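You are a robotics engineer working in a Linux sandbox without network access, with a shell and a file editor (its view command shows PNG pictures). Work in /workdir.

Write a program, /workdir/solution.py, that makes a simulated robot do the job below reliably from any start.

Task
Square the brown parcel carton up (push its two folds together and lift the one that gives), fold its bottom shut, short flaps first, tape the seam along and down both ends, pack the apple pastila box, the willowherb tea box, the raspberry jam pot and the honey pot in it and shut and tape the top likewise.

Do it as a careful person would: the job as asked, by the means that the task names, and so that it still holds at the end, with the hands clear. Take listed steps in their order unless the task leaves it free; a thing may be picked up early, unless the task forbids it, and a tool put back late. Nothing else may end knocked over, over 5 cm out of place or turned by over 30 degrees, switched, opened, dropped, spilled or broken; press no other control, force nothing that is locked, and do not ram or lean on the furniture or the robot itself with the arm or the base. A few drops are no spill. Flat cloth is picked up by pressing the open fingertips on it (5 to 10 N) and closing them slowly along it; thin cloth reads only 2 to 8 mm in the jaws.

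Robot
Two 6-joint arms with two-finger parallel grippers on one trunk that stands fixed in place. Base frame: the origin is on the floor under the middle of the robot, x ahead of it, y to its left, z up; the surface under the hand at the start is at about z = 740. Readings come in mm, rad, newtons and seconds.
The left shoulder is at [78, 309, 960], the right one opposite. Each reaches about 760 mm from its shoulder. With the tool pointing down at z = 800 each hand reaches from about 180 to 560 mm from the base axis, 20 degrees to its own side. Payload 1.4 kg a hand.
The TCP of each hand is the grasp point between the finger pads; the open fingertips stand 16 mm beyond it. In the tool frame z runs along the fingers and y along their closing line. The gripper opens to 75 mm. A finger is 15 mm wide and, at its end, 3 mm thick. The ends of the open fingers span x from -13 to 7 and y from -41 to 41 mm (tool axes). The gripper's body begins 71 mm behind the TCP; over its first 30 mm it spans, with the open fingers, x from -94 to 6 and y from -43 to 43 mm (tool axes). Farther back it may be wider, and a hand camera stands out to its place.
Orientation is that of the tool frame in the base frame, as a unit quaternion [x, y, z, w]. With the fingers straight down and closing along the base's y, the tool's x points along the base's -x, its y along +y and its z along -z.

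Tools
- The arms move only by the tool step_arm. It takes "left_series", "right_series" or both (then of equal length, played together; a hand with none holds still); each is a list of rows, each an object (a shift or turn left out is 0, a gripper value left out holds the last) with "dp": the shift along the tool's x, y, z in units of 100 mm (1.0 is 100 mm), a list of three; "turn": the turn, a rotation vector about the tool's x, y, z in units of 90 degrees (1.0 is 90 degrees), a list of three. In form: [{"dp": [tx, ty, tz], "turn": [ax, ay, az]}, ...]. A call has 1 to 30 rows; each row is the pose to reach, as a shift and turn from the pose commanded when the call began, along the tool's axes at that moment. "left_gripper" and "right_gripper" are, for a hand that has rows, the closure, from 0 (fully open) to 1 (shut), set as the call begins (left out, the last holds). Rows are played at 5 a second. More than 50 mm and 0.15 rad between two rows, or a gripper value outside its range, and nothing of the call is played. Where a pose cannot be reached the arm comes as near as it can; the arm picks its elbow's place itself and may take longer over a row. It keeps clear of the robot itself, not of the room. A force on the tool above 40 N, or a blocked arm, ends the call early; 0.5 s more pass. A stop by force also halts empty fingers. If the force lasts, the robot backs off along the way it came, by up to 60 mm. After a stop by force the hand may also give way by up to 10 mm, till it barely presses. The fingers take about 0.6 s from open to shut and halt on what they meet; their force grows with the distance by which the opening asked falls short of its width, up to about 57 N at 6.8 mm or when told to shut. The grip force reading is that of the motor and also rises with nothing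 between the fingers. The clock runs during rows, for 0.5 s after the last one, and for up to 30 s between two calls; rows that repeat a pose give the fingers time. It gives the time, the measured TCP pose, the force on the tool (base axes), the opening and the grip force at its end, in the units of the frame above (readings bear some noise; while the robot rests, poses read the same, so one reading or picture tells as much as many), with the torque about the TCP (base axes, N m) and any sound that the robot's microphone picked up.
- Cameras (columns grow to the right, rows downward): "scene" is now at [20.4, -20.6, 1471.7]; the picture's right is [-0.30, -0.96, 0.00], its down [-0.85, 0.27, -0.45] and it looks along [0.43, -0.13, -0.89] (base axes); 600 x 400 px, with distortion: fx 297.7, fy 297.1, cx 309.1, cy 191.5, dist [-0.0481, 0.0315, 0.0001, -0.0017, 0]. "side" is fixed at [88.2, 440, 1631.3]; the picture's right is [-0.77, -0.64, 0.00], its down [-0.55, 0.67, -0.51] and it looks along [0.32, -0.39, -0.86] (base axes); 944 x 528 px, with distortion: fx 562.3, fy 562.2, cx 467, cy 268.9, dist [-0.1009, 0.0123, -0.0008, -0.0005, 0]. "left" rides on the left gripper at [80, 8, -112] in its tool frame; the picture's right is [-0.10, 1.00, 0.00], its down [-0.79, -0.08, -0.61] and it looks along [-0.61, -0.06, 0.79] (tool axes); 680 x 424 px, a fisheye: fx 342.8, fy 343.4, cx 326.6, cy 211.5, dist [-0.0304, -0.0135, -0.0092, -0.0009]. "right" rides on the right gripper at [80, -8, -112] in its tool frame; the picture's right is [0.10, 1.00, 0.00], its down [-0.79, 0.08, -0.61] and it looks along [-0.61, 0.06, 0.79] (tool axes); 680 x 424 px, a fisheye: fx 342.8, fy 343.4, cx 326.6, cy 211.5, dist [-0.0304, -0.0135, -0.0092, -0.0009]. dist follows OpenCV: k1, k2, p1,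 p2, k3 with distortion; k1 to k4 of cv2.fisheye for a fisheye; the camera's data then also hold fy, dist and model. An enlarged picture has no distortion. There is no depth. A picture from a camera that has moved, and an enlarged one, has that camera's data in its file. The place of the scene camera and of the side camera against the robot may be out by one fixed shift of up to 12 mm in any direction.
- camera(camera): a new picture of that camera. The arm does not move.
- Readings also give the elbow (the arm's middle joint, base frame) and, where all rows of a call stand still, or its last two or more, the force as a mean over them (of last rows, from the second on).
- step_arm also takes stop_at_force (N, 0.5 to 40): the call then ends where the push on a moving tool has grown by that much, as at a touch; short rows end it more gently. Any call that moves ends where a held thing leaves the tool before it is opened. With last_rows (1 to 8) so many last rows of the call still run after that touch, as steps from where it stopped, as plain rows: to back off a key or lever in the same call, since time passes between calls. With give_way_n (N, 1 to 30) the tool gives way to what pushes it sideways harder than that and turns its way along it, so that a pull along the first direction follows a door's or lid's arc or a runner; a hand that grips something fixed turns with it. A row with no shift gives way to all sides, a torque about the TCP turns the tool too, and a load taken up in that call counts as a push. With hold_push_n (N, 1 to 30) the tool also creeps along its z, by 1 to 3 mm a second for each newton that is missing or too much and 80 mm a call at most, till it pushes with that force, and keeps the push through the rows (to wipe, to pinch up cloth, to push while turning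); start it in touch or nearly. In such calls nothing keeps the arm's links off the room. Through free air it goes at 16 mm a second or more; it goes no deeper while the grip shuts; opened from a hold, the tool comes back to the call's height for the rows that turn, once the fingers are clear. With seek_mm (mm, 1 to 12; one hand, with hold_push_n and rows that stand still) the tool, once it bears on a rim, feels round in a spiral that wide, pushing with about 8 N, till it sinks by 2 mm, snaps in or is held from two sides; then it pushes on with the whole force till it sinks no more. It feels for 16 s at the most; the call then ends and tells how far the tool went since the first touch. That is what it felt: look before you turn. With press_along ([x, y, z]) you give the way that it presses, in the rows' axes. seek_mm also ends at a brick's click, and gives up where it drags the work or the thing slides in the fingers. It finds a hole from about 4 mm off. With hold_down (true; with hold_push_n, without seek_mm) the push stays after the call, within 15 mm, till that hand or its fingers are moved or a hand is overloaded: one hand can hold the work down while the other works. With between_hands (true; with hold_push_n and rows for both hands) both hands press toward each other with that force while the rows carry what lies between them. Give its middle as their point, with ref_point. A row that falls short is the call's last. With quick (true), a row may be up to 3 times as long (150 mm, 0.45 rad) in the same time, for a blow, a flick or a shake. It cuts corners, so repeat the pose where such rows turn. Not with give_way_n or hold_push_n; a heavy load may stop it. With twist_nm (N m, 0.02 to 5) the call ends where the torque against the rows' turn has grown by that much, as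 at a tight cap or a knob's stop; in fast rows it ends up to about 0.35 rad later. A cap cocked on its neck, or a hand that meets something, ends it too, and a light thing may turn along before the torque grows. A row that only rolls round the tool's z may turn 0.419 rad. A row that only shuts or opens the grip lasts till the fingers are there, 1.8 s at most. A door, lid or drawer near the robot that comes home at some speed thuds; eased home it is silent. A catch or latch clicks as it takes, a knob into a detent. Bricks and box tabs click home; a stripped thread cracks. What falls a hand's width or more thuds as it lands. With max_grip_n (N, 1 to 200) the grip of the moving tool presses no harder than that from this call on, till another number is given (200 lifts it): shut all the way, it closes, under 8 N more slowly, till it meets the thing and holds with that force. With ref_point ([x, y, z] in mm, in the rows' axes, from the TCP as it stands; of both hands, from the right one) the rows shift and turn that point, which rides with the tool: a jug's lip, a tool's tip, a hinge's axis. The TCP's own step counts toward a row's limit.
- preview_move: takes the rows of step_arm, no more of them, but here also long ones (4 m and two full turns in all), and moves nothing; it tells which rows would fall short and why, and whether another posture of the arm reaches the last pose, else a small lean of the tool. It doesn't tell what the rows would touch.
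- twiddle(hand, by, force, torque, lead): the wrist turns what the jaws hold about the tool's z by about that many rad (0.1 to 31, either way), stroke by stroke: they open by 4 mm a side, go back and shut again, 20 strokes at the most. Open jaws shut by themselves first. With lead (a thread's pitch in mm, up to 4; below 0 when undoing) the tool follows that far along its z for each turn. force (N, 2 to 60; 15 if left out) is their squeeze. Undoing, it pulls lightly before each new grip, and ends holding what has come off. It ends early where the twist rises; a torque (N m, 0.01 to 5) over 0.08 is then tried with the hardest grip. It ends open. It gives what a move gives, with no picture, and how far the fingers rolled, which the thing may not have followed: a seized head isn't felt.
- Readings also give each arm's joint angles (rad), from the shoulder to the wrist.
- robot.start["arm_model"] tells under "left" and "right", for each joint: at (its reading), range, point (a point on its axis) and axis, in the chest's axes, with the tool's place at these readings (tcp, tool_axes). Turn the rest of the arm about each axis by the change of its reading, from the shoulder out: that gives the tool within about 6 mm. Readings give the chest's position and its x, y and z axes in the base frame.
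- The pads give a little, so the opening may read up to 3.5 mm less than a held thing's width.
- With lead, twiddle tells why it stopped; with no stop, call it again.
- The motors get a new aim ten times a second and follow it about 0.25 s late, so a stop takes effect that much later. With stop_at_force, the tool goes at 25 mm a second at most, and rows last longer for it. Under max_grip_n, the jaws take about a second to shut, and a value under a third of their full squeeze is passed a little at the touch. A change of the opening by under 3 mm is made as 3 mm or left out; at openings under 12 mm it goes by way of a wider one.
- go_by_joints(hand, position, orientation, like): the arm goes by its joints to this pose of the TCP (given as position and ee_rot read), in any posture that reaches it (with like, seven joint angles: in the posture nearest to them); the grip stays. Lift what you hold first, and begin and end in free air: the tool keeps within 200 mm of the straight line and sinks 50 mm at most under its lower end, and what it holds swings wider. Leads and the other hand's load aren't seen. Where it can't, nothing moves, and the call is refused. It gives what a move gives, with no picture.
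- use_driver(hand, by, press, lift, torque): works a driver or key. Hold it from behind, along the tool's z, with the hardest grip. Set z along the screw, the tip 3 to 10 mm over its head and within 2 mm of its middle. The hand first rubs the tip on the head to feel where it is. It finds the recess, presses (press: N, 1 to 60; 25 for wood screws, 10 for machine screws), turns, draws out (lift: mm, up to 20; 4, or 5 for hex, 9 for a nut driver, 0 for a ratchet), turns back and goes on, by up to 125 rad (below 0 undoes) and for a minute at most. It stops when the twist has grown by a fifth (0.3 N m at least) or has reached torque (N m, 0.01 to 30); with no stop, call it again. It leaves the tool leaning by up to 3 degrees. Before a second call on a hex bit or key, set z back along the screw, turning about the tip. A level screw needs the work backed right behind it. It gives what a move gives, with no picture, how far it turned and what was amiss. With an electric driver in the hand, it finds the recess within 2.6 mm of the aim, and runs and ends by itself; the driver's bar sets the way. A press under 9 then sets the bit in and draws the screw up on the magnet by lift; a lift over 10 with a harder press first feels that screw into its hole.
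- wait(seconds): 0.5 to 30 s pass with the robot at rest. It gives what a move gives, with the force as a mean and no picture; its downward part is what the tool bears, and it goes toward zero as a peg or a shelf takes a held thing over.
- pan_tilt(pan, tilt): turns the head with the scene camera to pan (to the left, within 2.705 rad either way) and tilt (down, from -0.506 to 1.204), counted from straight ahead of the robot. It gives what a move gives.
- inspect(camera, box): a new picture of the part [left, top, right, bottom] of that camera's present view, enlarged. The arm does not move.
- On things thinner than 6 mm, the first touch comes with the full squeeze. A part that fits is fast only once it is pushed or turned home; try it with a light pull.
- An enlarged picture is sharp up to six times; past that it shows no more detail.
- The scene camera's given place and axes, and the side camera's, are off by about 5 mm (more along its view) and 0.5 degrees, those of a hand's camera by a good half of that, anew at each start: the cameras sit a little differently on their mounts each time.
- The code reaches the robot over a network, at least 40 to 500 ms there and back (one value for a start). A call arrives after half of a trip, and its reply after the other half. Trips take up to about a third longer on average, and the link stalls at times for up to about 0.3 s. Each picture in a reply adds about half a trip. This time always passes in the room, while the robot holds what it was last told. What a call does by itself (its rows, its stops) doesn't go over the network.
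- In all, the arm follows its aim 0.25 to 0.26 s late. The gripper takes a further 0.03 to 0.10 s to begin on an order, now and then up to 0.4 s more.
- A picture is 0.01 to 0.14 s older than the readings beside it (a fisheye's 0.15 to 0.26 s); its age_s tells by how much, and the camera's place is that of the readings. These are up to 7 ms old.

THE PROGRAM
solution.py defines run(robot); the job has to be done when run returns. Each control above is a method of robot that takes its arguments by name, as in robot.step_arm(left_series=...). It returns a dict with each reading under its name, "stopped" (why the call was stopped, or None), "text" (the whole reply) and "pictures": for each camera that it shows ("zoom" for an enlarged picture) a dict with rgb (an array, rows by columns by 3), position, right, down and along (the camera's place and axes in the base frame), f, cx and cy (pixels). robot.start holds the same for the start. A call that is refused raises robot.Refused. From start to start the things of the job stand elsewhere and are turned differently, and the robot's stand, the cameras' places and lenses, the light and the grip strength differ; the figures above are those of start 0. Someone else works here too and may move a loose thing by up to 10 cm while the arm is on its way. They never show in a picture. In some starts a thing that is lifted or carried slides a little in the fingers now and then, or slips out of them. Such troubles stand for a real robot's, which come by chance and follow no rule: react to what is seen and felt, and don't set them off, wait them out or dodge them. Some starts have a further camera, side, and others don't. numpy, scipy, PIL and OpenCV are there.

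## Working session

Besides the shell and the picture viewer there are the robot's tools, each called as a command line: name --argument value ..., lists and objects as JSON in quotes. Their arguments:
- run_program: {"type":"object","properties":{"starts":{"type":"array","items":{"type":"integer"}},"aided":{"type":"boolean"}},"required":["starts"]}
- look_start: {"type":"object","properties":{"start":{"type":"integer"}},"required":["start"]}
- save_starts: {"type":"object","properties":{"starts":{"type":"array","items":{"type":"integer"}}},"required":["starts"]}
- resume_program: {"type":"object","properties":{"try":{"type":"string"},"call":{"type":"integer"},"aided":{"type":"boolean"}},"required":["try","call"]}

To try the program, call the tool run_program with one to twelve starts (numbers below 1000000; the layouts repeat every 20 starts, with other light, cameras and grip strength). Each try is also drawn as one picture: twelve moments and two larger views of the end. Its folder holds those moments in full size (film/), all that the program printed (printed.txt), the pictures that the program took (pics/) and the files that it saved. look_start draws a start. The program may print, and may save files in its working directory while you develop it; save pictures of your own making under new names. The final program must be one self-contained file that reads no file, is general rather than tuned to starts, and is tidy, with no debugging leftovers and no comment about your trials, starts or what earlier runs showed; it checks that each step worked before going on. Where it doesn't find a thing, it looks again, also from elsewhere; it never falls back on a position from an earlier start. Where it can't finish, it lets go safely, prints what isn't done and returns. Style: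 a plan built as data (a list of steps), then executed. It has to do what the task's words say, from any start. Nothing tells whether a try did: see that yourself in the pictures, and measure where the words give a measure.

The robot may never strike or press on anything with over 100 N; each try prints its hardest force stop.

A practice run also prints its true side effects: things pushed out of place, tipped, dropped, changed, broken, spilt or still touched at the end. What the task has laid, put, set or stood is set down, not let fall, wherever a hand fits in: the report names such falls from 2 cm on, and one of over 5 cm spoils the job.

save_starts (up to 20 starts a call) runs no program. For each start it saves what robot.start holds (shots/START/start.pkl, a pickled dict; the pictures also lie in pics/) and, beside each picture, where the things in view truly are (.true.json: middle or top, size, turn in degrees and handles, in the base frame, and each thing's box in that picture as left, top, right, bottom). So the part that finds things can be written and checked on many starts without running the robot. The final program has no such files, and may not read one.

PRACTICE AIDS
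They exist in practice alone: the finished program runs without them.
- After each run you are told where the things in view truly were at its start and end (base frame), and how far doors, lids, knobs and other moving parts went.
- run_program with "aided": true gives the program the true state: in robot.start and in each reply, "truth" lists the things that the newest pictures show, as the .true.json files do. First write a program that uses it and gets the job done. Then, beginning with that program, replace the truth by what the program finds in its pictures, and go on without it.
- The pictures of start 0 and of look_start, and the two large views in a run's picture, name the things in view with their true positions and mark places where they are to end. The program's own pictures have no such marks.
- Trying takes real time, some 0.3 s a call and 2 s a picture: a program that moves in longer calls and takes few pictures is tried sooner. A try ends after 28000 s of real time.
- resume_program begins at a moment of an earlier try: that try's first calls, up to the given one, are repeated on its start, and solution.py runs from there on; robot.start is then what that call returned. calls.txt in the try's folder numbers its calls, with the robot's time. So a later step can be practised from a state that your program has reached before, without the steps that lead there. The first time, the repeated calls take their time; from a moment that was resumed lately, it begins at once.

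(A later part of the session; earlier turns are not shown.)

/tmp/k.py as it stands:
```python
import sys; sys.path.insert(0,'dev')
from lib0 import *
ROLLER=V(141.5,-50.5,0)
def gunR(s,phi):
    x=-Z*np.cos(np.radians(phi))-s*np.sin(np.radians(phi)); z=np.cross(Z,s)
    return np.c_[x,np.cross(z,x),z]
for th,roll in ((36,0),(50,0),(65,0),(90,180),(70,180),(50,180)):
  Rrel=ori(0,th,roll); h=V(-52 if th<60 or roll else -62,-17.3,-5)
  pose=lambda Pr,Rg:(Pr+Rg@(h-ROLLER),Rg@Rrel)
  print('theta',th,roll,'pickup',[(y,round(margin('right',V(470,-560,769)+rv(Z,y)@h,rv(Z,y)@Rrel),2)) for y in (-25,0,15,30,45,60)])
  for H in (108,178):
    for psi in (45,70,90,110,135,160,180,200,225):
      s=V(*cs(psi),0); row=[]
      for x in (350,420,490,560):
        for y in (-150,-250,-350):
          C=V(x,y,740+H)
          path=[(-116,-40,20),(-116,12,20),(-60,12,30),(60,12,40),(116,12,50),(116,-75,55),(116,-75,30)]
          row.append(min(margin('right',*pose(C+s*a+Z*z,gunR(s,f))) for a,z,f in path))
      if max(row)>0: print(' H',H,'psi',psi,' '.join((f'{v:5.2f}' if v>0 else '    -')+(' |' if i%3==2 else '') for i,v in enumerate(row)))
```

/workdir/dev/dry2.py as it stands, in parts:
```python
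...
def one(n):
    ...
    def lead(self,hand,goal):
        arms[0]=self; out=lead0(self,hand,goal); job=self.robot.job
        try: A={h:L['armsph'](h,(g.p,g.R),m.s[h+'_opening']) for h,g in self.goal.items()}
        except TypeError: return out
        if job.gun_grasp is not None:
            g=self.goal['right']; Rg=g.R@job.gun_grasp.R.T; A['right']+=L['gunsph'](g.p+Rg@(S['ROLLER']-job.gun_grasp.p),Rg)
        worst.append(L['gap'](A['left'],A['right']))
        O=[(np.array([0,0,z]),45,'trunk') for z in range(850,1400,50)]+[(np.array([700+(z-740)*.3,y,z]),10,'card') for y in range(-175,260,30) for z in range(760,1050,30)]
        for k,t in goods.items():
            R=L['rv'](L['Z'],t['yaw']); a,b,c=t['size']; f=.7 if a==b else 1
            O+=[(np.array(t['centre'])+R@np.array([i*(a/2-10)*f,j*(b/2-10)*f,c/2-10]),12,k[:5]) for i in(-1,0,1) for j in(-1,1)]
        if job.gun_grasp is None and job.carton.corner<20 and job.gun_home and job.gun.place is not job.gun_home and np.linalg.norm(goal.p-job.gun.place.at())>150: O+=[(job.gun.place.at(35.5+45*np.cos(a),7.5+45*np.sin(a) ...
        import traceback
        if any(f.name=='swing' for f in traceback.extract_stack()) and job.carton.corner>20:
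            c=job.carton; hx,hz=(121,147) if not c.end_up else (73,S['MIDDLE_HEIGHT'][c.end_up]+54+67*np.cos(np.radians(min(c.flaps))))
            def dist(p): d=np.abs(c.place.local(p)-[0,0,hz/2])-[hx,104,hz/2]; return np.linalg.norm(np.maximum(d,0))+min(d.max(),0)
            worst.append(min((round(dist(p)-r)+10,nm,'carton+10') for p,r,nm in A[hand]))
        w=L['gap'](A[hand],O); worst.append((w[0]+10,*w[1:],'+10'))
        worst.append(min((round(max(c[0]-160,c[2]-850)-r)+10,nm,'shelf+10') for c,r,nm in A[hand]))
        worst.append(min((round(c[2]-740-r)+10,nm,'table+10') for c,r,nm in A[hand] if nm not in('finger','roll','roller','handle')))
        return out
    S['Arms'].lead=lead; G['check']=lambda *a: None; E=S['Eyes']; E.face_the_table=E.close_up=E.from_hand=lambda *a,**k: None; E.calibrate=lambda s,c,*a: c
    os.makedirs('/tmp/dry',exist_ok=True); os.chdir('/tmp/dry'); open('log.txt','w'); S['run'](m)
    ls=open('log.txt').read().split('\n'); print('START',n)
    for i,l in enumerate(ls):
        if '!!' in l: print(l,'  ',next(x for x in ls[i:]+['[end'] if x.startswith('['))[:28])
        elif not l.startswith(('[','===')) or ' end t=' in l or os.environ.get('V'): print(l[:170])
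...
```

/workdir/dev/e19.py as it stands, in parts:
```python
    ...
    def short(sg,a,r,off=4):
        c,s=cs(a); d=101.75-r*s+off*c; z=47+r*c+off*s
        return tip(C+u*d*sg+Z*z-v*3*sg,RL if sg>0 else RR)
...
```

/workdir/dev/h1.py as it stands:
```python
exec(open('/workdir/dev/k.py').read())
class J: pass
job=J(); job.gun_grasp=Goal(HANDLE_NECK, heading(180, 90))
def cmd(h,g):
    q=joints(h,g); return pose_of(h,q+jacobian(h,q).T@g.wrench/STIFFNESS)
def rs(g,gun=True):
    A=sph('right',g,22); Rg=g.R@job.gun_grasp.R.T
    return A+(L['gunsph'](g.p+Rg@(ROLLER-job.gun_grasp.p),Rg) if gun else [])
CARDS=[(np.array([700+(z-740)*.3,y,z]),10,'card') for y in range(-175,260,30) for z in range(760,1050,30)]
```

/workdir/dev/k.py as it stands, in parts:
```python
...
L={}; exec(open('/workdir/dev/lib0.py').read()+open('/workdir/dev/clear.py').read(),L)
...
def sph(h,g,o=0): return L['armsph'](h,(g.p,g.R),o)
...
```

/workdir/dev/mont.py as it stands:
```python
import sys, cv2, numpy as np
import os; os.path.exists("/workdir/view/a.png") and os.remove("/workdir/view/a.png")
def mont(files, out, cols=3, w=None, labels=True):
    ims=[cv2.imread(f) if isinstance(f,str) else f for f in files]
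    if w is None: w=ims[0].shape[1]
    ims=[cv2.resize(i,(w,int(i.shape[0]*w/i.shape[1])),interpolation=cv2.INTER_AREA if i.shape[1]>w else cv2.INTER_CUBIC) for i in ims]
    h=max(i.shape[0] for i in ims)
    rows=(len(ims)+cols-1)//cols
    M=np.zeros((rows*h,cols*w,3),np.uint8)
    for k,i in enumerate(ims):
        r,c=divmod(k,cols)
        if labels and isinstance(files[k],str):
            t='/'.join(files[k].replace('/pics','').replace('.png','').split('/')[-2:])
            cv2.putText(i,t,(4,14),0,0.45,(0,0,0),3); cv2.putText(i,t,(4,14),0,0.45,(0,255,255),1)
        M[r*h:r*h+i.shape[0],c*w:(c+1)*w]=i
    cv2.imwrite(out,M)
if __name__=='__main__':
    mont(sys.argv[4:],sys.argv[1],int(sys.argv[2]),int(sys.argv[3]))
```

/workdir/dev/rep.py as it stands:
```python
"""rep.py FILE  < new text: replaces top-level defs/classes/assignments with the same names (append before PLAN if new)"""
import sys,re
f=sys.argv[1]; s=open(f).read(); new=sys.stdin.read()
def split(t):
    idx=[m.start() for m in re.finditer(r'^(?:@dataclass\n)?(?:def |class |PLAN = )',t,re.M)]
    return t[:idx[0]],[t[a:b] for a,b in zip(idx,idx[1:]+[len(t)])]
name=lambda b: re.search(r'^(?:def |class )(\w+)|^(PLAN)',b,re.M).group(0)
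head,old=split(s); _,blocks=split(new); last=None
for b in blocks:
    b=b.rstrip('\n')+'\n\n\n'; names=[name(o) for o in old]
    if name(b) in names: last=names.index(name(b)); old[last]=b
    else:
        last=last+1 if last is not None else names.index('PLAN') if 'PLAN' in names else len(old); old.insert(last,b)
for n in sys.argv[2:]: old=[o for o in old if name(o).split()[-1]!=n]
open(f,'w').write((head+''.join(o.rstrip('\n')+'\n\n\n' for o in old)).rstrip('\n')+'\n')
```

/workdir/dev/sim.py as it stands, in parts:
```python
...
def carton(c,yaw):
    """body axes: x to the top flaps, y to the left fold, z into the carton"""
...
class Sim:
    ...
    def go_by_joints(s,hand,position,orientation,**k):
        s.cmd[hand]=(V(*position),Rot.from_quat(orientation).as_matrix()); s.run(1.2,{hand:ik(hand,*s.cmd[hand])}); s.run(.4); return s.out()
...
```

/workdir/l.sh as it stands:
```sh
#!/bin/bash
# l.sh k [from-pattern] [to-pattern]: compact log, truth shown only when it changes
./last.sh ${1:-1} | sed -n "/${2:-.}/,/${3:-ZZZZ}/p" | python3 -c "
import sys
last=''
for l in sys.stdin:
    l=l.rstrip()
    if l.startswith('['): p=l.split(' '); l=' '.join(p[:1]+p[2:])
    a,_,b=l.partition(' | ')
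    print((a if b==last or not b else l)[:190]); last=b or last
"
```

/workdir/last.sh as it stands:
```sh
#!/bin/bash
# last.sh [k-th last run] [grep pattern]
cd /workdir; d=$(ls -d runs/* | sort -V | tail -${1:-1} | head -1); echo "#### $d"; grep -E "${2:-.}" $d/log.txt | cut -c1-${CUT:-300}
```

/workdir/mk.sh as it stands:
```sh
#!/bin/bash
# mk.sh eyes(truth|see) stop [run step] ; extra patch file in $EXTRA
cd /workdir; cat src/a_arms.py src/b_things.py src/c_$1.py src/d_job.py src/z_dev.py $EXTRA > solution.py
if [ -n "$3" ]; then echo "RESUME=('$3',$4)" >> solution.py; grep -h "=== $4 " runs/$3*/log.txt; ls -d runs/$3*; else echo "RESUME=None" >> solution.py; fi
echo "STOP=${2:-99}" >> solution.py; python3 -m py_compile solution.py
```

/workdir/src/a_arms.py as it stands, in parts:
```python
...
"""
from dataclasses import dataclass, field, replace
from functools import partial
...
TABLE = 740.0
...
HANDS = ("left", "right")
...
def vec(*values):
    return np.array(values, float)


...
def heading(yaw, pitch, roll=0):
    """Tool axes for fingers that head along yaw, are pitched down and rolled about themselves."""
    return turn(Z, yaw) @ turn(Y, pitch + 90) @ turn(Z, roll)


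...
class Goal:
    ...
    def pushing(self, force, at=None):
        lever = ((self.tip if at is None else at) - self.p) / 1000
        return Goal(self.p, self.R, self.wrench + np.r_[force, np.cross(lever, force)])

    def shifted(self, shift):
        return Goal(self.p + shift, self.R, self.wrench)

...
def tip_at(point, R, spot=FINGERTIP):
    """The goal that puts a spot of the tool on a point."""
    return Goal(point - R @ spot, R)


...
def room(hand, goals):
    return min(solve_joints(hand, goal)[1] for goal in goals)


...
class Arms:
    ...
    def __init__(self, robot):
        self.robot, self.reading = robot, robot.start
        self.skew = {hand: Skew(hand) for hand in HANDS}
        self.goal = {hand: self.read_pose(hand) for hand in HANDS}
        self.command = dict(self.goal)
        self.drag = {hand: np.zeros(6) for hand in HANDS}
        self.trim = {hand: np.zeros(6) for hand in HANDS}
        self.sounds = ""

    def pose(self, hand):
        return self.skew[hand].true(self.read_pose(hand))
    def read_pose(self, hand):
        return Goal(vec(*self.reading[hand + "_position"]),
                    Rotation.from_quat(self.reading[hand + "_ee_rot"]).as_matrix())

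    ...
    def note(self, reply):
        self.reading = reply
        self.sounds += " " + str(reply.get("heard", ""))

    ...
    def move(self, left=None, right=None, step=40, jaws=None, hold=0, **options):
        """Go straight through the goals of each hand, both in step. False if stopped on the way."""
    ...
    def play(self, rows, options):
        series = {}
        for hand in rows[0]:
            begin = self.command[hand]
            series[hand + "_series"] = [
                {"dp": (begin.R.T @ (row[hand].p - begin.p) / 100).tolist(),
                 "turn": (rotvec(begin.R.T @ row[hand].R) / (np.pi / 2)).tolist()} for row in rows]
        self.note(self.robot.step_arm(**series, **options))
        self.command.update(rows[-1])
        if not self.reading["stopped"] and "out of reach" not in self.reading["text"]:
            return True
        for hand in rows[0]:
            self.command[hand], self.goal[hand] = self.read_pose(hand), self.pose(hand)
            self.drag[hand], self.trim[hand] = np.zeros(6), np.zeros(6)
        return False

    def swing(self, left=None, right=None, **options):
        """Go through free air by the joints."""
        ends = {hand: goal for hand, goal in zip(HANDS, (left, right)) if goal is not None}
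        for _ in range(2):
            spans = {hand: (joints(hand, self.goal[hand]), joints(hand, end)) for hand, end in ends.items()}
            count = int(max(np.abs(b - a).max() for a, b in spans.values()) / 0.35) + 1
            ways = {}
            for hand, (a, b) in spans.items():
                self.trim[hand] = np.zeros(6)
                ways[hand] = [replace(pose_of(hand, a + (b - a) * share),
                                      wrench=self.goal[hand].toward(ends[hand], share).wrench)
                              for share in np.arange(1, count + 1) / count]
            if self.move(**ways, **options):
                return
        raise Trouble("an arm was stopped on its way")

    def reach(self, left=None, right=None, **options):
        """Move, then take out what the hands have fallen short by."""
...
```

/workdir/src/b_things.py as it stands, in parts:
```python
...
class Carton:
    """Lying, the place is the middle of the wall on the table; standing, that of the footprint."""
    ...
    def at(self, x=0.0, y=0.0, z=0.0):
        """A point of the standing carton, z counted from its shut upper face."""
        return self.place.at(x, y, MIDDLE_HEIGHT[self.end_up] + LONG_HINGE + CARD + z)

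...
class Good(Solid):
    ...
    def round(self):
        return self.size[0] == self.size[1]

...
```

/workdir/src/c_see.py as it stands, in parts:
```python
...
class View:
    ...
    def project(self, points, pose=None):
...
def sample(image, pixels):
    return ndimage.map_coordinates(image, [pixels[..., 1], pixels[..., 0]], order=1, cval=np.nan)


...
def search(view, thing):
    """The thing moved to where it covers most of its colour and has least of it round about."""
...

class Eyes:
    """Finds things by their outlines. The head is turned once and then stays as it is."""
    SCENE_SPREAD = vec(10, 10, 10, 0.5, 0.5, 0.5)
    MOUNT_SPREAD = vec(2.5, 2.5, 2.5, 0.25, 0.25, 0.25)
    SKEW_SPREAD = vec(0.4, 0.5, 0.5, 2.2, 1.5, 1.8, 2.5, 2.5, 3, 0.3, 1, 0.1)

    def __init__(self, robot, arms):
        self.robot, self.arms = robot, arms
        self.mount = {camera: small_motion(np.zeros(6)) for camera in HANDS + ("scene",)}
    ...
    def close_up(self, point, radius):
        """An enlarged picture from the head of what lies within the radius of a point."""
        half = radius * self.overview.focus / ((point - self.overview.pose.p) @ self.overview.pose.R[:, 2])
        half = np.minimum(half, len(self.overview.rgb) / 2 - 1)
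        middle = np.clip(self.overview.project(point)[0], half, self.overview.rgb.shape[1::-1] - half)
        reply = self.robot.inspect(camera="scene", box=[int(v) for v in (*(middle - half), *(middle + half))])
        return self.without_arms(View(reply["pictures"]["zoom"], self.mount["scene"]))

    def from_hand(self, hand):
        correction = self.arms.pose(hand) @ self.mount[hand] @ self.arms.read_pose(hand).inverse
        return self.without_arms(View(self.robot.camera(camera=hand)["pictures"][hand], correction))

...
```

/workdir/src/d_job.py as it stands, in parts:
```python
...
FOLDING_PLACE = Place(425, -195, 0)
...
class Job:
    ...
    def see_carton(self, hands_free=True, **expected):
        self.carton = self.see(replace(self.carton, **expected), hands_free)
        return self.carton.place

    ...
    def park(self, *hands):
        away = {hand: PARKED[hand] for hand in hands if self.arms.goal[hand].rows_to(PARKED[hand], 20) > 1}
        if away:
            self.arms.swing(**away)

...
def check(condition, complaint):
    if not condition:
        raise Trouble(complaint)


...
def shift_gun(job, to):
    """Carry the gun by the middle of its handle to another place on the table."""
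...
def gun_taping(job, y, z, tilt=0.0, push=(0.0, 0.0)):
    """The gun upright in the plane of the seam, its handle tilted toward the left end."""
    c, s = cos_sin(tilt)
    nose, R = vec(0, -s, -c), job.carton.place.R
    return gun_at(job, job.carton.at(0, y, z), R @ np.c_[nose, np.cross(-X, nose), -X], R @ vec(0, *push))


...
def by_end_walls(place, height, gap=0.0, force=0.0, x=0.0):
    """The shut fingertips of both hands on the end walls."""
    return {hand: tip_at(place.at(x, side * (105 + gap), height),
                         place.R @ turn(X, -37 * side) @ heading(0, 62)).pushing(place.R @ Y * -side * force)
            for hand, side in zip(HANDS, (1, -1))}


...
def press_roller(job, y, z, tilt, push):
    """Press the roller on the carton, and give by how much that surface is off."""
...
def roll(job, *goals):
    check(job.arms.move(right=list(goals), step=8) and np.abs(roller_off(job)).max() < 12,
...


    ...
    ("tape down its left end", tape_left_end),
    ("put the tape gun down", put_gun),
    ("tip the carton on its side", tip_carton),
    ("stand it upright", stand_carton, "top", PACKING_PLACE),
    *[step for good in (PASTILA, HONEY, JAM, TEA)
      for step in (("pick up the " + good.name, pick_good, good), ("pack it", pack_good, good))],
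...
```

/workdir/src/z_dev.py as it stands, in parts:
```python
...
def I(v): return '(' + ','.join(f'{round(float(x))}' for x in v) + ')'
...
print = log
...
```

```bash
cd /workdir && cat > /tmp/a.py <<'E'
exec(open('/workdir/dev/h1.py').read())
import itertools
res={}
for end in('bottom','top'):
    job.carton=Carton(FOLDING_PLACE,end,90)
    G=[gun_taping(job,116,z,88,(-4.3,0)) for z in(-10,-58)]+[gun_taping(job,128,-10,88)]
    RC=[s for g in G for s in rs(cmd('right',g),False) if s[2] in('fore','wrist','upper','body')]; RT=sum([rs(g) for g in G],[])+[(job.carton.at(x,125,z),12,'wiper') for x in(-20,20) for z in(15,35,50)]
    def ev(x,y,yaw,pitch,roll,F=13):
        g=tip_at(job.carton.at(x,y,2),heading(yaw,pitch,roll)).pushing(-Z*F); c=cmd('left',g)
        r=room('left',[g,c,g.shifted(Z*30)])
        if r<0.05: return None
        A=sph('left',c,0); T=sph('left',g,0)
        return min(L['gap']([s for s in A if s[2]=='upper'],RC)[0]-52,L['gap']([s for s in A if s[2]!='upper'],RC)[0]-38),L['gap'](T,RT+CARDS),round(float(r),2),min(round(p[2]-r-job.carton.at()[2]) for p,r,n in T if n!='finger')
    for a in itertools.product((-20,0,30),(25,35,45),(-85,-77,-70,-62),(40,45,50),(-80,-58,-45,-30)):
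        res.setdefault(a,[]).append(ev(*a))
R=sorted([(min(min(e[0],e[1][0]) for e in v),a,v) for a,v in res.items() if all(v)],key=lambda r:-r[0])
for r in R[:14]: print(*r)
E
python3 /tmp/a.py
```

```text
1 (0, 25, -70, 45, -30) [(4, (1, 'plate', 'wiper'), 0.3, 5), (1, (1, 'plate', 'wiper'), 0.53, 29)]
-1 (-20, 25, -77, 45, -30) [(6, (1, 'plate', 'wiper'), 0.33, 5), (-1, (1, 'plate', 'wiper'), 0.57, 29)]
-2 (-20, 25, -85, 40, -30) [(13, (-2, 'plate', 'wiper'), 0.38, 5), (5, (-2, 'plate', 'wiper'), 0.61, 16)]
-2 (-20, 35, -77, 50, -30) [(-2, (1, 'plate', 'wiper'), 0.19, 5), (2, (1, 'plate', 'wiper'), 0.44, 37)]
-2 (0, 25, -70, 45, -45) [(7, (-2, 'plate', 'wiper'), 0.32, 5), (7, (-2, 'plate', 'wiper'), 0.55, 31)]
-2 (0, 35, -70, 50, -45) [(-2, (-2, 'plate', 'wiper'), 0.18, 5), (7, (-2, 'plate', 'wiper'), 0.42, 35)]
-2 (0, 35, -62, 50, -30) [(1, (1, 'plate', 'wiper'), 0.24, 5), (-2, (1, 'plate', 'wiper'), 0.48, 37)]
-2 (30, 35, -77, 40, -30) [(0, (-2, 'plate', 'wiper'), 0.25, 5), (14, (-2, 'plate', 'wiper'), 0.46, 16)]
-3 (-20, 25, -70, 50, -45) [(0, (-3, 'plate', 'wiper'), 0.25, 5), (-3, (-3, 'plate', 'wiper'), 0.49, 35)]
-3 (-20, 35, -85, 45, -30) [(6, (-3, 'plate', 'wiper'), 0.26, 5), (8, (-3, 'plate', 'wiper'), 0.5, 29)]
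-3 (-20, 45, -77, 50, -30) [(5, (-3, 'plate', 'wiper'), 0.25, 5), (-3, (-3, 'plate', 'wiper'), 0.51, 37)]
-3 (0, 25, -70, 40, -30) [(6, (-3, 'plate', 'wiper'), 0.51, 5), (0, (-3, 'plate', 'wiper'), 0.73, 16)]
-3 (0, 45, -62, 50, -30) [(7, (-3, 'plate', 'wiper'), 0.3, 5), (0, (-3, 'plate', 'wiper'), 0.55, 37)]
-4 (-20, 25, -85, 40, -45) [(12, (-4, 'plate', 'wiper'), 0.38, 5), (7, (-4, 'plate', 'wiper'), 0.59, 26)]
```

```bash
cd /workdir && sed -i "s/(job.carton.at(x,125,z),12,'wiper') for x in(-20,20) for z in(15,35,50)/(job.carton.at(x,y,z),10,'wiper') for x in(-20,20) for y,z in((126,8),(145,25),(165,45))/; s/(-80,-58,-45,-30)/(-80,-68,-58,-45,-30)/" /tmp/a.py && python3 /tmp/a.py
```

```text
13 (-20, 35, -77, 50, -80) [(14, (13, 'wrist', 'roll'), 0.34, 5), (17, (13, 'wrist', 'roll'), 0.57, 30)]
13 (0, 25, -77, 40, -45) [(14, (13, 'wrist', 'roll'), 0.4, 5), (13, (13, 'wrist', 'roll'), 0.62, 26)]
13 (0, 35, -70, 45, -58) [(19, (13, 'plate', 'wiper'), 0.43, 5), (15, (13, 'plate', 'wiper'), 0.65, 28)]
12 (-20, 45, -70, 50, -68) [(18, (13, 'plate', 'wiper'), 0.46, 5), (12, (13, 'plate', 'wiper'), 0.7, 31)]
12 (0, 25, -70, 45, -68) [(14, (12, 'wrist', 'roll'), 0.41, 5), (13, (12, 'wrist', 'roll'), 0.63, 27)]
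12 (0, 35, -70, 50, -80) [(12, (12, 'wrist', 'roll'), 0.33, 5), (18, (12, 'wrist', 'roll'), 0.56, 30)]
12 (0, 45, -70, 50, -68) [(14, (12, 'plate', 'wiper'), 0.33, 5), (21, (12, 'plate', 'wiper'), 0.56, 31)]
12 (0, 45, -70, 50, -58) [(12, (16, 'plate', 'wiper'), 0.28, 5), (18, (16, 'plate', 'wiper'), 0.52, 33)]
12 (0, 45, -62, 50, -68) [(19, (12, 'plate', 'wiper'), 0.45, 5), (13, (12, 'plate', 'wiper'), 0.69, 31)]
12 (30, 45, -62, 45, -30) [(12, (17, 'plate', 'wiper'), 0.32, 5), (13, (17, 'plate', 'wiper'), 0.56, 29)]
11 (-20, 25, -77, 45, -68) [(15, (13, 'wrist', 'roll'), 0.41, 5), (11, (13, 'wrist', 'roll'), 0.63, 27)]
11 (-20, 45, -77, 50, -68) [(17, (11, 'plate', 'wiper'), 0.34, 5), (13, (11, 'plate', 'wiper'), 0.58, 31)]
11 (0, 25, -70, 45, -58) [(11, (20, 'wrist', 'roll'), 0.36, 5), (11, (20, 'wrist', 'roll'), 0.59, 28)]
11 (0, 45, -62, 50, -58) [(17, (14, 'plate', 'wiper'), 0.4, 5), (11, (14, 'plate', 'wiper'), 0.64, 33)]
```

```bash
cd /workdir && python3 dev/rep.py src/d_job.py <<'E'
def tape_left_end(job):
    """Tilt the gun over the edge, roll it down the wall and draw it away, which cuts the tape."""
    arms, gun = job.arms, partial(gun_taping, job)

    def holder(z, yaw=-70, pitch=47, y=35):
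        return tip_at(job.carton.at(-12, y, z), heading(yaw, pitch, -58))

    over_the_gun = [tip_at(vec(500, 180, 1100), heading(-15, 30, -55)), holder(170, -56, 30, 15), holder(70, -64, 42, 20)]
    arms.move(right=[gun(100, 25, 45), gun(112, 22, 88), gun(128, 15, 88)], step=12)
    arms.reach(right=gun(126, -10, 88), step=10)
    arms.swing(left=over_the_gun[0], jaws={"left": 0})
    arms.move(left=over_the_gun[1:])
    arms.move(left=[holder(15), holder(1).pushing(vec(0, 1.5, -12))], step=15)
    dy = press_roller(job, 116, -10, 88, (-4.3, 0))
    roll(job, gun(dy + 116, -58, 88, (-4.3, 0)))
    arms.move(right=gun(dy + 124, -58, 88), step=8)
    arms.move(left=[holder(15), *over_the_gun[::-1]], step=25)
    job.park("left")
    arms.move(right=[gun(150, -35, 60), gun(180, 0, 30), gun(180, 50)], step=15)
    arms.move(right=gun(-150, 70))


def check_tape(job):
    """See that tape lies all along the seam and down both ends."""
    place = job.see_carton()
    job.arms.swing(**by_end_walls(place, job.carton.at()[2] - TABLE + 30, 65, x=30), hold=2)
    stretches = {"along the seam": (job.eyes.close_up(job.carton.at(), 140), [(y, 0) for y in range(-90, 91, 10)]),
                 "down the left end": (job.eyes.from_hand("left"), [(104, z) for z in (-12, -24, -36)]),
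                 "down the right end": (job.eyes.from_hand("right"), [(-104, z) for z in (-12, -24, -36)])}
    for name, (view, spots) in stretches.items():
        red, _, blue = np.moveaxis(cv2.blur(view.rgb.astype(np.float32), (5, 5)), 2, 0)
        beside, middle, across = (sample((red - blue) / (red + blue + 10), view.project(
            [job.carton.at(x, y, z) for y, z in spots])) for x in (-42, 0, 42))
        print(name, (100 * beside).round(), (100 * middle).round(), (100 * across).round())
        check(not any(middle < np.fmin(beside, across) + 0.08), "tape is missing " + name)


def return_gun(job):
    job.park(*HANDS)
    shift_gun(job, job.gun_home)
E
python3 - <<'E'
s=open('/workdir/src/d_job.py').read()
s=s.replace("""    ("put the tape gun down", put_gun),
    ("tip""","""    ("put the tape gun down", put_gun),
    ("look at the bottom tape", check_tape),
    ("tip""").replace("""    ("put the tape gun down", put_gun),
]""","""    ("put the tape gun down", put_gun),
    ("look at the top tape", check_tape),
    ("put the tape gun back", return_gun),
]""")
open('/workdir/src/d_job.py','w').write(s)
s=open('/workdir/src/a_arms.py').read()
s=s.replace("""        self.command.update(rows[-1])
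        if not self.reading["stopped"] and "out of reach" not in self.reading["text"]:
            return True
        for hand in rows[0]:
            self.command[hand], self.goal[hand] = self.read_pose(hand), self.pose(hand)
            self.drag[hand], self.trim[hand] = np.zeros(6), np.zeros(6)
        return False
""","""        stopped, short = self.reading["stopped"], re.search(r"out of reach\\D*(\\d+)", self.reading["text"])
        self.command.update(rows[min(int(short[1]), len(rows)) - 1 if short else -1])
        if not stopped and not short:
            return True
        for hand in rows[0]:
            self.goal[hand], self.drag[hand], self.trim[hand] = self.pose(hand), np.zeros(6), np.zeros(6)
            self.adrift[hand] = not stopped
            if stopped:
                self.command[hand] = self.read_pose(hand)
        return False

    def anchor(self, hand):
        \"\"\"After a row that fell short the command is known only roughly: set it outright.\"\"\"
        pose = self.read_pose(hand)
        with suppress(self.robot.Refused):
            self.note(self.robot.go_by_joints(hand=hand, position=self.reading[hand + "_position"],
                                              orientation=self.reading[hand + "_ee_rot"],
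                                              like=self.reading[hand + "_joint angles"]))
            self.command[hand], self.adrift[hand] = pose, False
""").replace("""        for _ in range(2):
            spans =""","""        for _ in range(2):
            for hand in filter(self.adrift.get, ends):
                self.anchor(hand)
            spans =""").replace("""        self.sounds = ""

    def pose""","""        self.adrift = dict.fromkeys(HANDS, False)
        self.sounds = ""

    def pose""").replace("from dataclasses import","import re\nfrom contextlib import suppress\nfrom dataclasses import")
open('/workdir/src/a_arms.py','w').write(s)
s=open('/workdir/dev/dry2.py').read()
s=s.replace("        worst.append(L['gap'](A['left'],A['right']))\n","        worst.append(L['gap'](A['left'],A['right']))\n        w=L['gap'](*[[x for x in A[h] if x[2] in('upper','fore','wrist')] for h in A]); worst.append((w[0]-25,*w[1:],'ctl-25'))\n")
open('/workdir/dev/dry2.py','w').write(s)
E
./mk.sh see 99 && python3 dev/dry2.py 2 | cut -c1-110 | tail -n +10
```

```text
   !! gap (13, 'finger', 'carton+10')    [71] fold_right_flap:1004 L(
=== 13 @127 tape down its left end t=301 cpu=5
   !! gap (20, 'wrist', 'roll')    [134] roll:1302 R(446,107,94
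CRASH Traceback (most recent call last):
  File "/workdir/solution.py", line 1417, in run
    action(job, *args)
    ~~~~~~^^^^^^^^^^^^
  File "/workdir/solution.py", line 1162, in check_tape
    red, _, blue = np.moveaxis(cv2.blur(view.rgb.astype(np.float32), (5, 5)), 2, 0)
                                        ^^^^^^^^
AttributeError: 'NoneType' object has no attribute 'rgb'
```

```bash
cd /workdir && python3 dev/rep.py src/d_job.py <<'E'
def check_tape(job):
    """See that tape lies all along the seam and down both ends."""
    job.park(*HANDS)
    place, carton = job.see_carton(), job.carton
    check(shows_tape(job.eyes.close_up(carton.at(), 140), carton, [(y, 0) for y in range(-90, 91, 10)]),
          "tape is missing along the seam")
    job.arms.swing(**by_end_walls(place, carton.at()[2] - TABLE + 30, 65, x=30), hold=2)
    for hand, y in zip(HANDS, (104, -104)):
        check(shows_tape(job.eyes.from_hand(hand), carton, [(y, z) for z in (-12, -24, -36)]),
              f"tape is missing down the {hand} end")
E
python3 - <<'E'
s=open('/workdir/src/c_see.py').read()
s=s.replace('''class Eyes:''','''def shows_tape(view, carton, spots):
    """Whether the carton is more orange at each (y, z) of its middle plane than beside it."""
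    red, _, blue = np.moveaxis(cv2.blur(view.rgb.astype(np.float32), (5, 5)), 2, 0)
    near, middle, far = (sample((red - blue) / (red + blue + 10), view.project([carton.at(x, *spot) for spot in spots]))
                         for x in (-42, 0, 42))
    print('tape', I(100 * near), I(100 * middle), I(100 * far))  # DEV
    return all(middle > np.fmin(near, far) + 0.08)


class Eyes:''')
open('/workdir/src/c_see.py','w').write(s)
s=open('/workdir/dev/dry2.py').read()
s=s.replace("G['check']=lambda *a: None;","G['check']=G['shows_tape']=lambda *a: None;")
open('/workdir/dev/dry2.py','w').write(s)
E
./mk.sh see 99 && python3 dev/dry2.py 2 | cut -c1-110 | tail -n +10; ./mk.sh see 18 064_start2 13
```

```text
   !! gap (13, 'finger', 'carton+10')    [71] fold_right_flap:1013 L(
=== 13 @127 tape down its left end t=301 cpu=5
   !! gap (20, 'wrist', 'roll')    [134] roll:1308 R(446,107,94
   !! gap (21, 'heel', 'shelf+10')    [161] stand_carton:1272 L(26
   !! gap (21, 'heel', 'shelf+10')    [162] stand_carton:1272 L(26
   !! gap (24, 'heel', 'shelf+10')    [163] stand_carton:1273 L(31
   !! gap (15, 'heel', 'willo', '+10')    [174] pick_good:1199 L(529,1
   !! gap (15, 'heel', 'willo', '+10')    [175] pick_good:1200 L(529,1
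   !! gap (14, 'finger', 'carton+10')    [237] fold_right_flap:1013 L
=== 34 @294 tape down its left end t=688 cpu=11
   !! gap (20, 'wrist', 'roll')    [301] roll:1308 R(446,107,87
=== 38 @325 end t=770 cpu=13

=== 13 @169 tape down its left end t=370 cpu=1
runs/064_start2
```

resume_program --try "064_start2" --call 169 --aided true

```text
start 2: the program ran to its end; ended at 437 s after 27 calls; force stops 0; side effects: none; picture: runs/066_start2/film.png
truly, at the start (base frame, mm): brown parcel carton middle [441.0, -173.0, 742.0], turned -102.0 degrees; apple pastila box middle [530.0, 130.0, 765.0], turned -86.0 degrees; brown parcel carton inside top [398.0, -164.0, 813.0], turned -102.0 degrees; willowherb tea box middle [613.0, 136.0, 783.0], turned -86.0 degrees; raspberry jam pot middle [439.0, 168.0, 785.0], turned -86.0 degrees; honey pot middle [445.0, 80.0, 785.0], turned -86.0 degrees; brown parcel carton left bottom flap middle [367.0, -127.0, 748.0], turned to 0.0 degrees (shut 90.0, open 0.0); brown parcel carton front bottom flap middle [357.0, -155.0, 742.0], turned to 0.0 degrees (shut 90.0, open 0.0); brown parcel carton back bottom flap middle [328.0, -292.0, 751.0], turned to 0.0 degrees (shut 90.0, open 0.0); brown parcel carton left wall middle [448.0, -144.0, 748.0], turned to 2.0 degrees (shut 90.0, open 0.0); brown parcel carton right bottom flap middle [326.0, -323.0, 744.0], turned to -0.0 degrees (shut 90.0, open 0.0); brown parcel carton back wall middle [412.0, -310.0, 751.0], turned to 178.0 degrees (shut 90.0, open 0.0); brown parcel carton right wall middle [406.0, -340.0, 744.0], turned to 2.0 degrees (shut 90.0, open 0.0); brown parcel carton left top flap middle [528.0, -161.0, 748.0], turned to 0.0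 degrees (shut 90.0, open 0.0); brown parcel carton front top flap middle [526.0, -191.0, 742.0], turned to 0.0 degrees (shut 90.0, open 0.0); parcel goods board middle [522.0, 129.0, 744.0], turned -86.0 degrees
truly, at the end (base frame, mm): brown parcel carton middle [353.0, -194.0, 861.0], turned -90.0 degrees; apple pastila box middle [530.0, 130.0, 765.0], turned -86.0 degrees; brown parcel carton inside top [425.0, -194.0, 906.0], turned -90.0 degrees; willowherb tea box middle [613.0, 136.0, 783.0], turned -86.0 degrees; raspberry jam pot middle [439.0, 168.0, 785.0], turned -86.0 degrees; honey pot middle [445.0, 80.0, 785.0], turned -86.0 degrees; brown parcel carton left wall middle [425.0, -92.0, 861.0], turned to 89.6 degrees (shut 90.0, open 0.0); brown parcel carton left bottom flap middle [425.0, -128.0, 908.0], turned to 90.0 degrees (shut 90.0, open 0.0); brown parcel carton right wall middle [426.0, -296.0, 861.0], turned to 89.6 degrees (shut 90.0, open 0.0); brown parcel carton right bottom flap middle [426.0, -260.0, 908.0], turned to 90.0 degrees (shut 90.0, open 0.0); brown parcel carton back bottom flap middle [461.0, -195.0, 912.0], turned to 90.3 degrees (shut 90.0, open 0.0); brown parcel carton front bottom flap middle [389.0, -194.0, 912.0], turned to 90.3 degrees (shut 90.0, open 0.0); brown parcel carton left top flap middle [425.0, -92.0, 779.0], turned to 0.0 degrees (shut 90.0, open 0.0); brown parcel carton right top flap middle [425.0, -296.0, 779.0], turned to -0.0 degrees (shut 90.0, open 0.0); brown parcel carton back wall middle [497.0, -194.0, 861.0], turned to 90.4 degrees (shut 90.0, open 0.0); brown parcel carton front top flap middle [353.0, -194.0, 775.0], turned to -0.4 degrees (shut 90.0, open 0.0)
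truly, parts that move: brown parcel carton left bottom flap turns from 90 (shut) to 0 (open) degrees: 0 at the start, 0 to 90 on the way, 90 at the end; brown parcel carton front bottom flap turns from 90 (shut) to 0 (open) degrees: 0 at the start, 0 to 90.3 on the way, 90.3 at the end; brown parcel carton back bottom flap turns from 90 (shut) to 0 (open) degrees: 0 at the start, 0 to 90.3 on the way, 90.3 at the end; brown parcel carton left wall turns from 90 (shut) to 0 (open) degrees: 2 at the start, 2 to 89.6 on the way, 89.6 at the end; brown parcel carton right bottom flap turns from 90 (shut) to 0 (open) degrees: -0 at the start, -0 to 90 on the way, 90 at the end; brown parcel carton back wall turns from 90 (shut) to 0 (open) degrees: 178 at the start, 90.4 to 178 on the way, 90.4 at the end; brown parcel carton right wall turns from 90 (shut) to 0 (open) degrees: 2 at the start, 2 to 89.6 on the way, 89.6 at the end; brown parcel carton left top flap turns from 90 (shut) to 0 (open) degrees: 0 at the start, 0 to 0 on the way, 0 at the end
```

```bash
cd /workdir && ./l.sh 1; d=$(ls -d runs/* | tail -1); python3 dev/mont.py view/a.png 3 440 $(ls $d/v*.png | tail -9)
```

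```text
#### runs/066_start2
=== 13 @169 tape down its left end t=370 cpu=1
[170] R(442,118,975) e(0,-2,5) F(-1,-3,-4) o22 | c(352,-193,861) y0 t90 bb90 fb90 lb90 lw90 rb90
[171] R(442,116,948) e(0,-1,4) F(0,0,-4) o22
[172] R(441,116,942) e(-1,-2,-3) F(-1,0,-2) o22
[173] L(500,181,1095) e(0,1,-5) F(0,0,0) o0
[174] L(412,-176,986) e(0,-1,1) F(-1,1,-1) o0
[175] L(408,-156,920) e(-4,4,4) F(-1,1,17) o0 | c(353,-193,861) y0 t90 bb90 fb90 lb90 lw90 rb90
[176] R(442,102,936) e(0,-5,-8) F(1,5,-7) o22 | c(353,-194,861) y0 t90 bb90 fb90 lb90 lw90 rb90 heard: rip
[177] R(441,102,938) e(-1,1,-6) F(-1,8,-6) o22 | c(353,-194,861) y0 t90 bb90 fb90 lb90 lw90 rb90
[178] R(441,103,898) e(-1,2,1) F(-2,2,-2) o22 | c(354,-194,861) y0 t90 bb90 fb90 lb90 lw90 rb90 heard: rip
[179] R(442,111,898) e(0,1,1) F(-1,-2,-2) o22 | c(354,-194,861) y0 t90 bb90 fb90 lb90 lw90 rb90
[180] L(499,179,1095) e(-1,-1,-5) F(1,1,0) o0 | c(353,-194,861) y0 t90 bb90 fb90 lb90 lw90 rb90
[181] L(283,482,965) e(0,1,1) F(-1,-1,0) o0
[182] R(444,-45,1152) e(0,2,0) F(2,2,-5) o22 | c(353,-194,861) y0 t90 bb90 fb90 lb90 lw90 rb90 heard: snap
[183] R(450,-380,1166) e(3,-2,-7) F(-3,1,-6) o22 | c(353,-194,861) y0 t90 bb90 fb90 lb90 lw90 rb90
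=== 14 @183 put the tape gun down t=410 cpu=1
[184] R(449,-489,1159) e(0,-1,-3) F(-1,2,-5) o22 | c(353,-194,861) y0 t90 bb90 fb90 rb90 rw90
[185] R(395,-664,870) e(0,-2,2) F(-3,4,-5) o22 | c(353,-194,861) y0 t90 rb90 rw90
[186] R(394,-665,771) e(0,-3,3) F(3,-2,-4) o22
[187] R(396,-665,751) e(2,-3,3) F(-2,2,1) o22
[188] R(398,-664,752) e(3,-2,4) F(0,0,0) o62
[189] R(393,-662,856) e(-1,0,-2) F(-2,3,-2) o62
=== 15 @189 look at the bottom tape t=425 cpu=1
[190] R(190,-573,973) e(-1,0,-1) F(2,-2,1) o62 | c(353,-194,861) y0 t90 fb90 rb90 rw90
[191] see carton (425,-195,1) err(0,-1,1) k89 f(90,90,90,90) 1.0/0.85
tape (12,13,13,14,14,14,14,15,15,15,16,16,16,17,17,17,17,17,18) (33,35,37,39,41,42,43,44,45,46,47,47,48,48,49,49,49,49,49) (14,15,15,15,16,16,16,16,17,17,17,17,18,18,18,18,18,18,18)
[193] L(451,-26,946) e(-1,-1,1) F(-1,1,-1) o0 R(458,-367,946) e(0,-2,1) F(-2,1,1) o62 | c(353,-194,861) y0 t90 bb90 fb90 lb90 lw90 rb90
CRASH eback (most recent call last):
  File "solution.py", line 1423, in run
    action(job, *args)
    ~~~~~~^^^^^^^^^^^^
  File "solution.py", line 1171, in check_tape
    check(shows_tape(job.eyes.from_hand(hand), carton, [(y, z) for z in (-12, -24, -36)]),
          ~~~~~~~~~~^^^^^^^^^^^^^^^^^^^^^^^^^^^^^^^^^^^^^^^^^^^^^^^^^^^^^^^^^^^^^^^^^^^^^
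  File "solution.py", line 673, in shows_tape
    print('tape', I(100 * near), I(100 * middle), I(100 * far))  # DEV
                  ~^^^^^^^^^^^^
  File "solution.py", line 1351, in I
    def I(v): return '(' + ','.join(f'{round(float(x))}' for x in v) + ')'
                           ~~~~~~~~^^^^^^^^^^^^^^^^^^^^^^^^^^^^^^^^^
  File "solution.py", line 1351, in <genexpr>
    def I(v): return '(' + ','.join(f'{round(float(x))}' for x in v) + ')'
                                       ~~~~~^^^^^^^^^^
ValueError: cannot convert float NaN to integer
```

View /workdir/view/a.png

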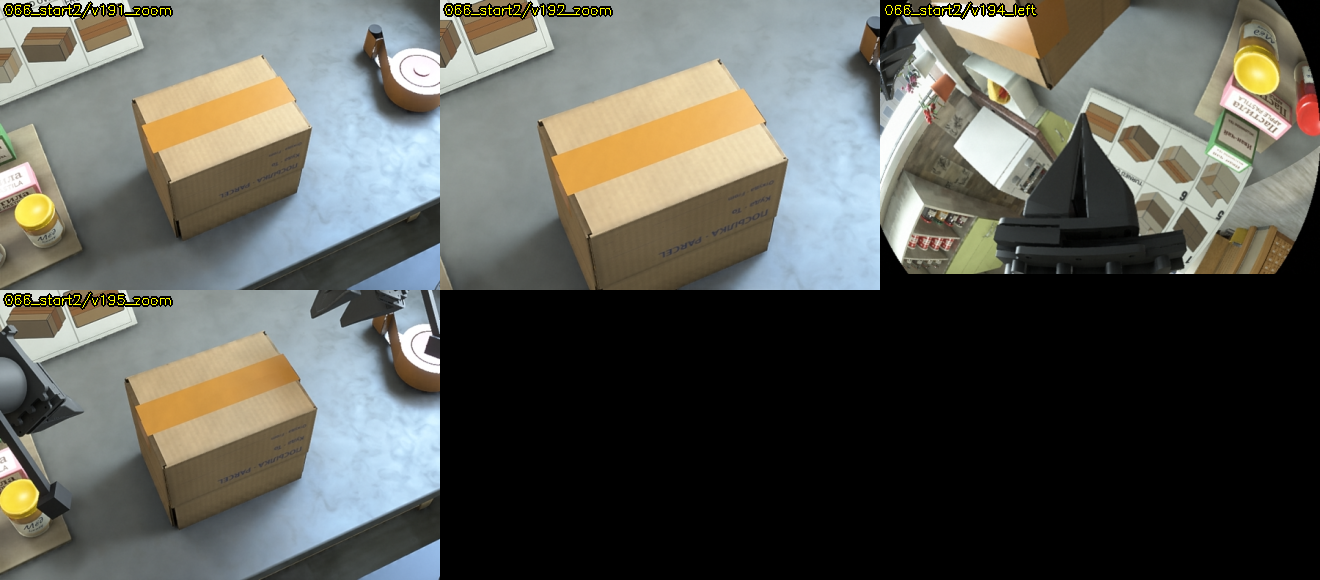

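```bash
cd /workdir && sed -i 's/TABLE + 30, 65, x=30), hold=2)/TABLE + 15, 65, x=-35), hold=2)/' src/d_job.py && sed -i "s/f'{round(float(x))}' for x in v/f'{round(float(np.nan_to_num(x, nan=-999)))}' for x in v/" src/z_dev.py && ./mk.sh see 20 066_start2 15
```

```text
=== 15 @189 look at the bottom tape t=425 cpu=1
runs/066_start2
```

resume_program --try "066_start2" --call 189 --aided true

```text
start 2: the program ran to its end; ended at 514 s after 50 calls; force stops 0; side effects: none; picture: runs/067_start2/film.png
truly, at the start (base frame, mm): brown parcel carton middle [441.0, -173.0, 742.0], turned -102.0 degrees; apple pastila box middle [530.0, 130.0, 765.0], turned -86.0 degrees; brown parcel carton inside top [398.0, -164.0, 813.0], turned -102.0 degrees; willowherb tea box middle [613.0, 136.0, 783.0], turned -86.0 degrees; raspberry jam pot middle [439.0, 168.0, 785.0], turned -86.0 degrees; honey pot middle [445.0, 80.0, 785.0], turned -86.0 degrees; brown parcel carton left bottom flap middle [367.0, -127.0, 748.0], turned to 0.0 degrees (shut 90.0, open 0.0); brown parcel carton front bottom flap middle [357.0, -155.0, 742.0], turned to 0.0 degrees (shut 90.0, open 0.0); brown parcel carton back bottom flap middle [328.0, -292.0, 751.0], turned to 0.0 degrees (shut 90.0, open 0.0); brown parcel carton left wall middle [448.0, -144.0, 748.0], turned to 2.0 degrees (shut 90.0, open 0.0); brown parcel carton right bottom flap middle [326.0, -323.0, 744.0], turned to -0.0 degrees (shut 90.0, open 0.0); brown parcel carton back wall middle [412.0, -310.0, 751.0], turned to 178.0 degrees (shut 90.0, open 0.0); brown parcel carton right wall middle [406.0, -340.0, 744.0], turned to 2.0 degrees (shut 90.0, open 0.0); brown parcel carton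 left top flap middle [528.0, -161.0, 748.0], turned to 0.0 degrees (shut 90.0, open 0.0); brown parcel carton front top flap middle [526.0, -191.0, 742.0], turned to 0.0 degrees (shut 90.0, open 0.0); parcel goods board middle [522.0, 129.0, 744.0], turned -86.0 degrees
truly, at the end (base frame, mm): brown parcel carton middle [401.0, -92.0, 792.0], turned -57.0 degrees; apple pastila box middle [344.0, -77.0, 765.0], turned -57.0 degrees; brown parcel carton inside top [341.0, -132.0, 748.0], turned -57.0 degrees; willowherb tea box middle [613.0, 136.0, 783.0], turned -86.0 degrees; raspberry jam pot middle [439.0, 168.0, 785.0], turned -86.0 degrees; honey pot middle [445.0, 80.0, 785.0], turned -86.0 degrees; brown parcel carton front top flap middle [401.0, -93.0, 879.0], turned to 0.8 degrees (shut 90.0, open 0.0); brown parcel carton left top flap middle [285.0, -47.0, 875.0], turned to -1.1 degrees (shut 90.0, open 0.0); brown parcel carton back top flap middle [282.0, -172.0, 879.0], turned to 1.2 degrees (shut 90.0, open 0.0); brown parcel carton right top flap middle [398.0, -217.0, 875.0], turned to -0.0 degrees (shut 90.0, open 0.0); brown parcel carton left wall middle [285.0, -48.0, 792.0], turned to 89.6 degrees (shut 90.0, open 0.0); brown parcel carton back wall middle [282.0, -172.0, 792.0], turned to 90.4 degrees (shut 90.0, open 0.0); brown parcel carton right wall middle [398.0, -217.0, 792.0], turned to 89.6 degrees (shut 90.0, open 0.0); brown parcel carton left bottom flap middle [305.0, -77.0, 746.0], turned to 89.9 degrees (shut 90.0, open 0.0); brown parcel carton front bottom flap middle [372.0, -112.0, 742.0], turned to 90.2 degrees (shut 90.0, open 0.0); brown parcel carton back bottom flap middle [312.0, -153.0, 742.0], turned to 90.2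 degrees (shut 90.0, open 0.0)
truly, parts that move: brown parcel carton left bottom flap turns from 90 (shut) to 0 (open) degrees: 0 at the start, 0 to 90 on the way, 89.9 at the end; brown parcel carton front bottom flap turns from 90 (shut) to 0 (open) degrees: 0 at the start, 0 to 90.3 on the way, 90.2 at the end; brown parcel carton back bottom flap turns from 90 (shut) to 0 (open) degrees: 0 at the start, 0 to 90.3 on the way, 90.2 at the end; brown parcel carton left wall turns from 90 (shut) to 0 (open) degrees: 2 at the start, 2 to 89.6 on the way, 89.6 at the end; brown parcel carton right bottom flap turns from 90 (shut) to 0 (open) degrees: -0 at the start, -0 to 90 on the way, 89.9 at the end; brown parcel carton back wall turns from 90 (shut) to 0 (open) degrees: 178 at the start, 90.4 to 178 on the way, 90.4 at the end; brown parcel carton right wall turns from 90 (shut) to 0 (open) degrees: 2 at the start, 2 to 89.6 on the way, 89.6 at the end; brown parcel carton left top flap turns from 90 (shut) to 0 (open) degrees: 0 at the start, -3.2 to 0 on the way, -1.1 at the end
```

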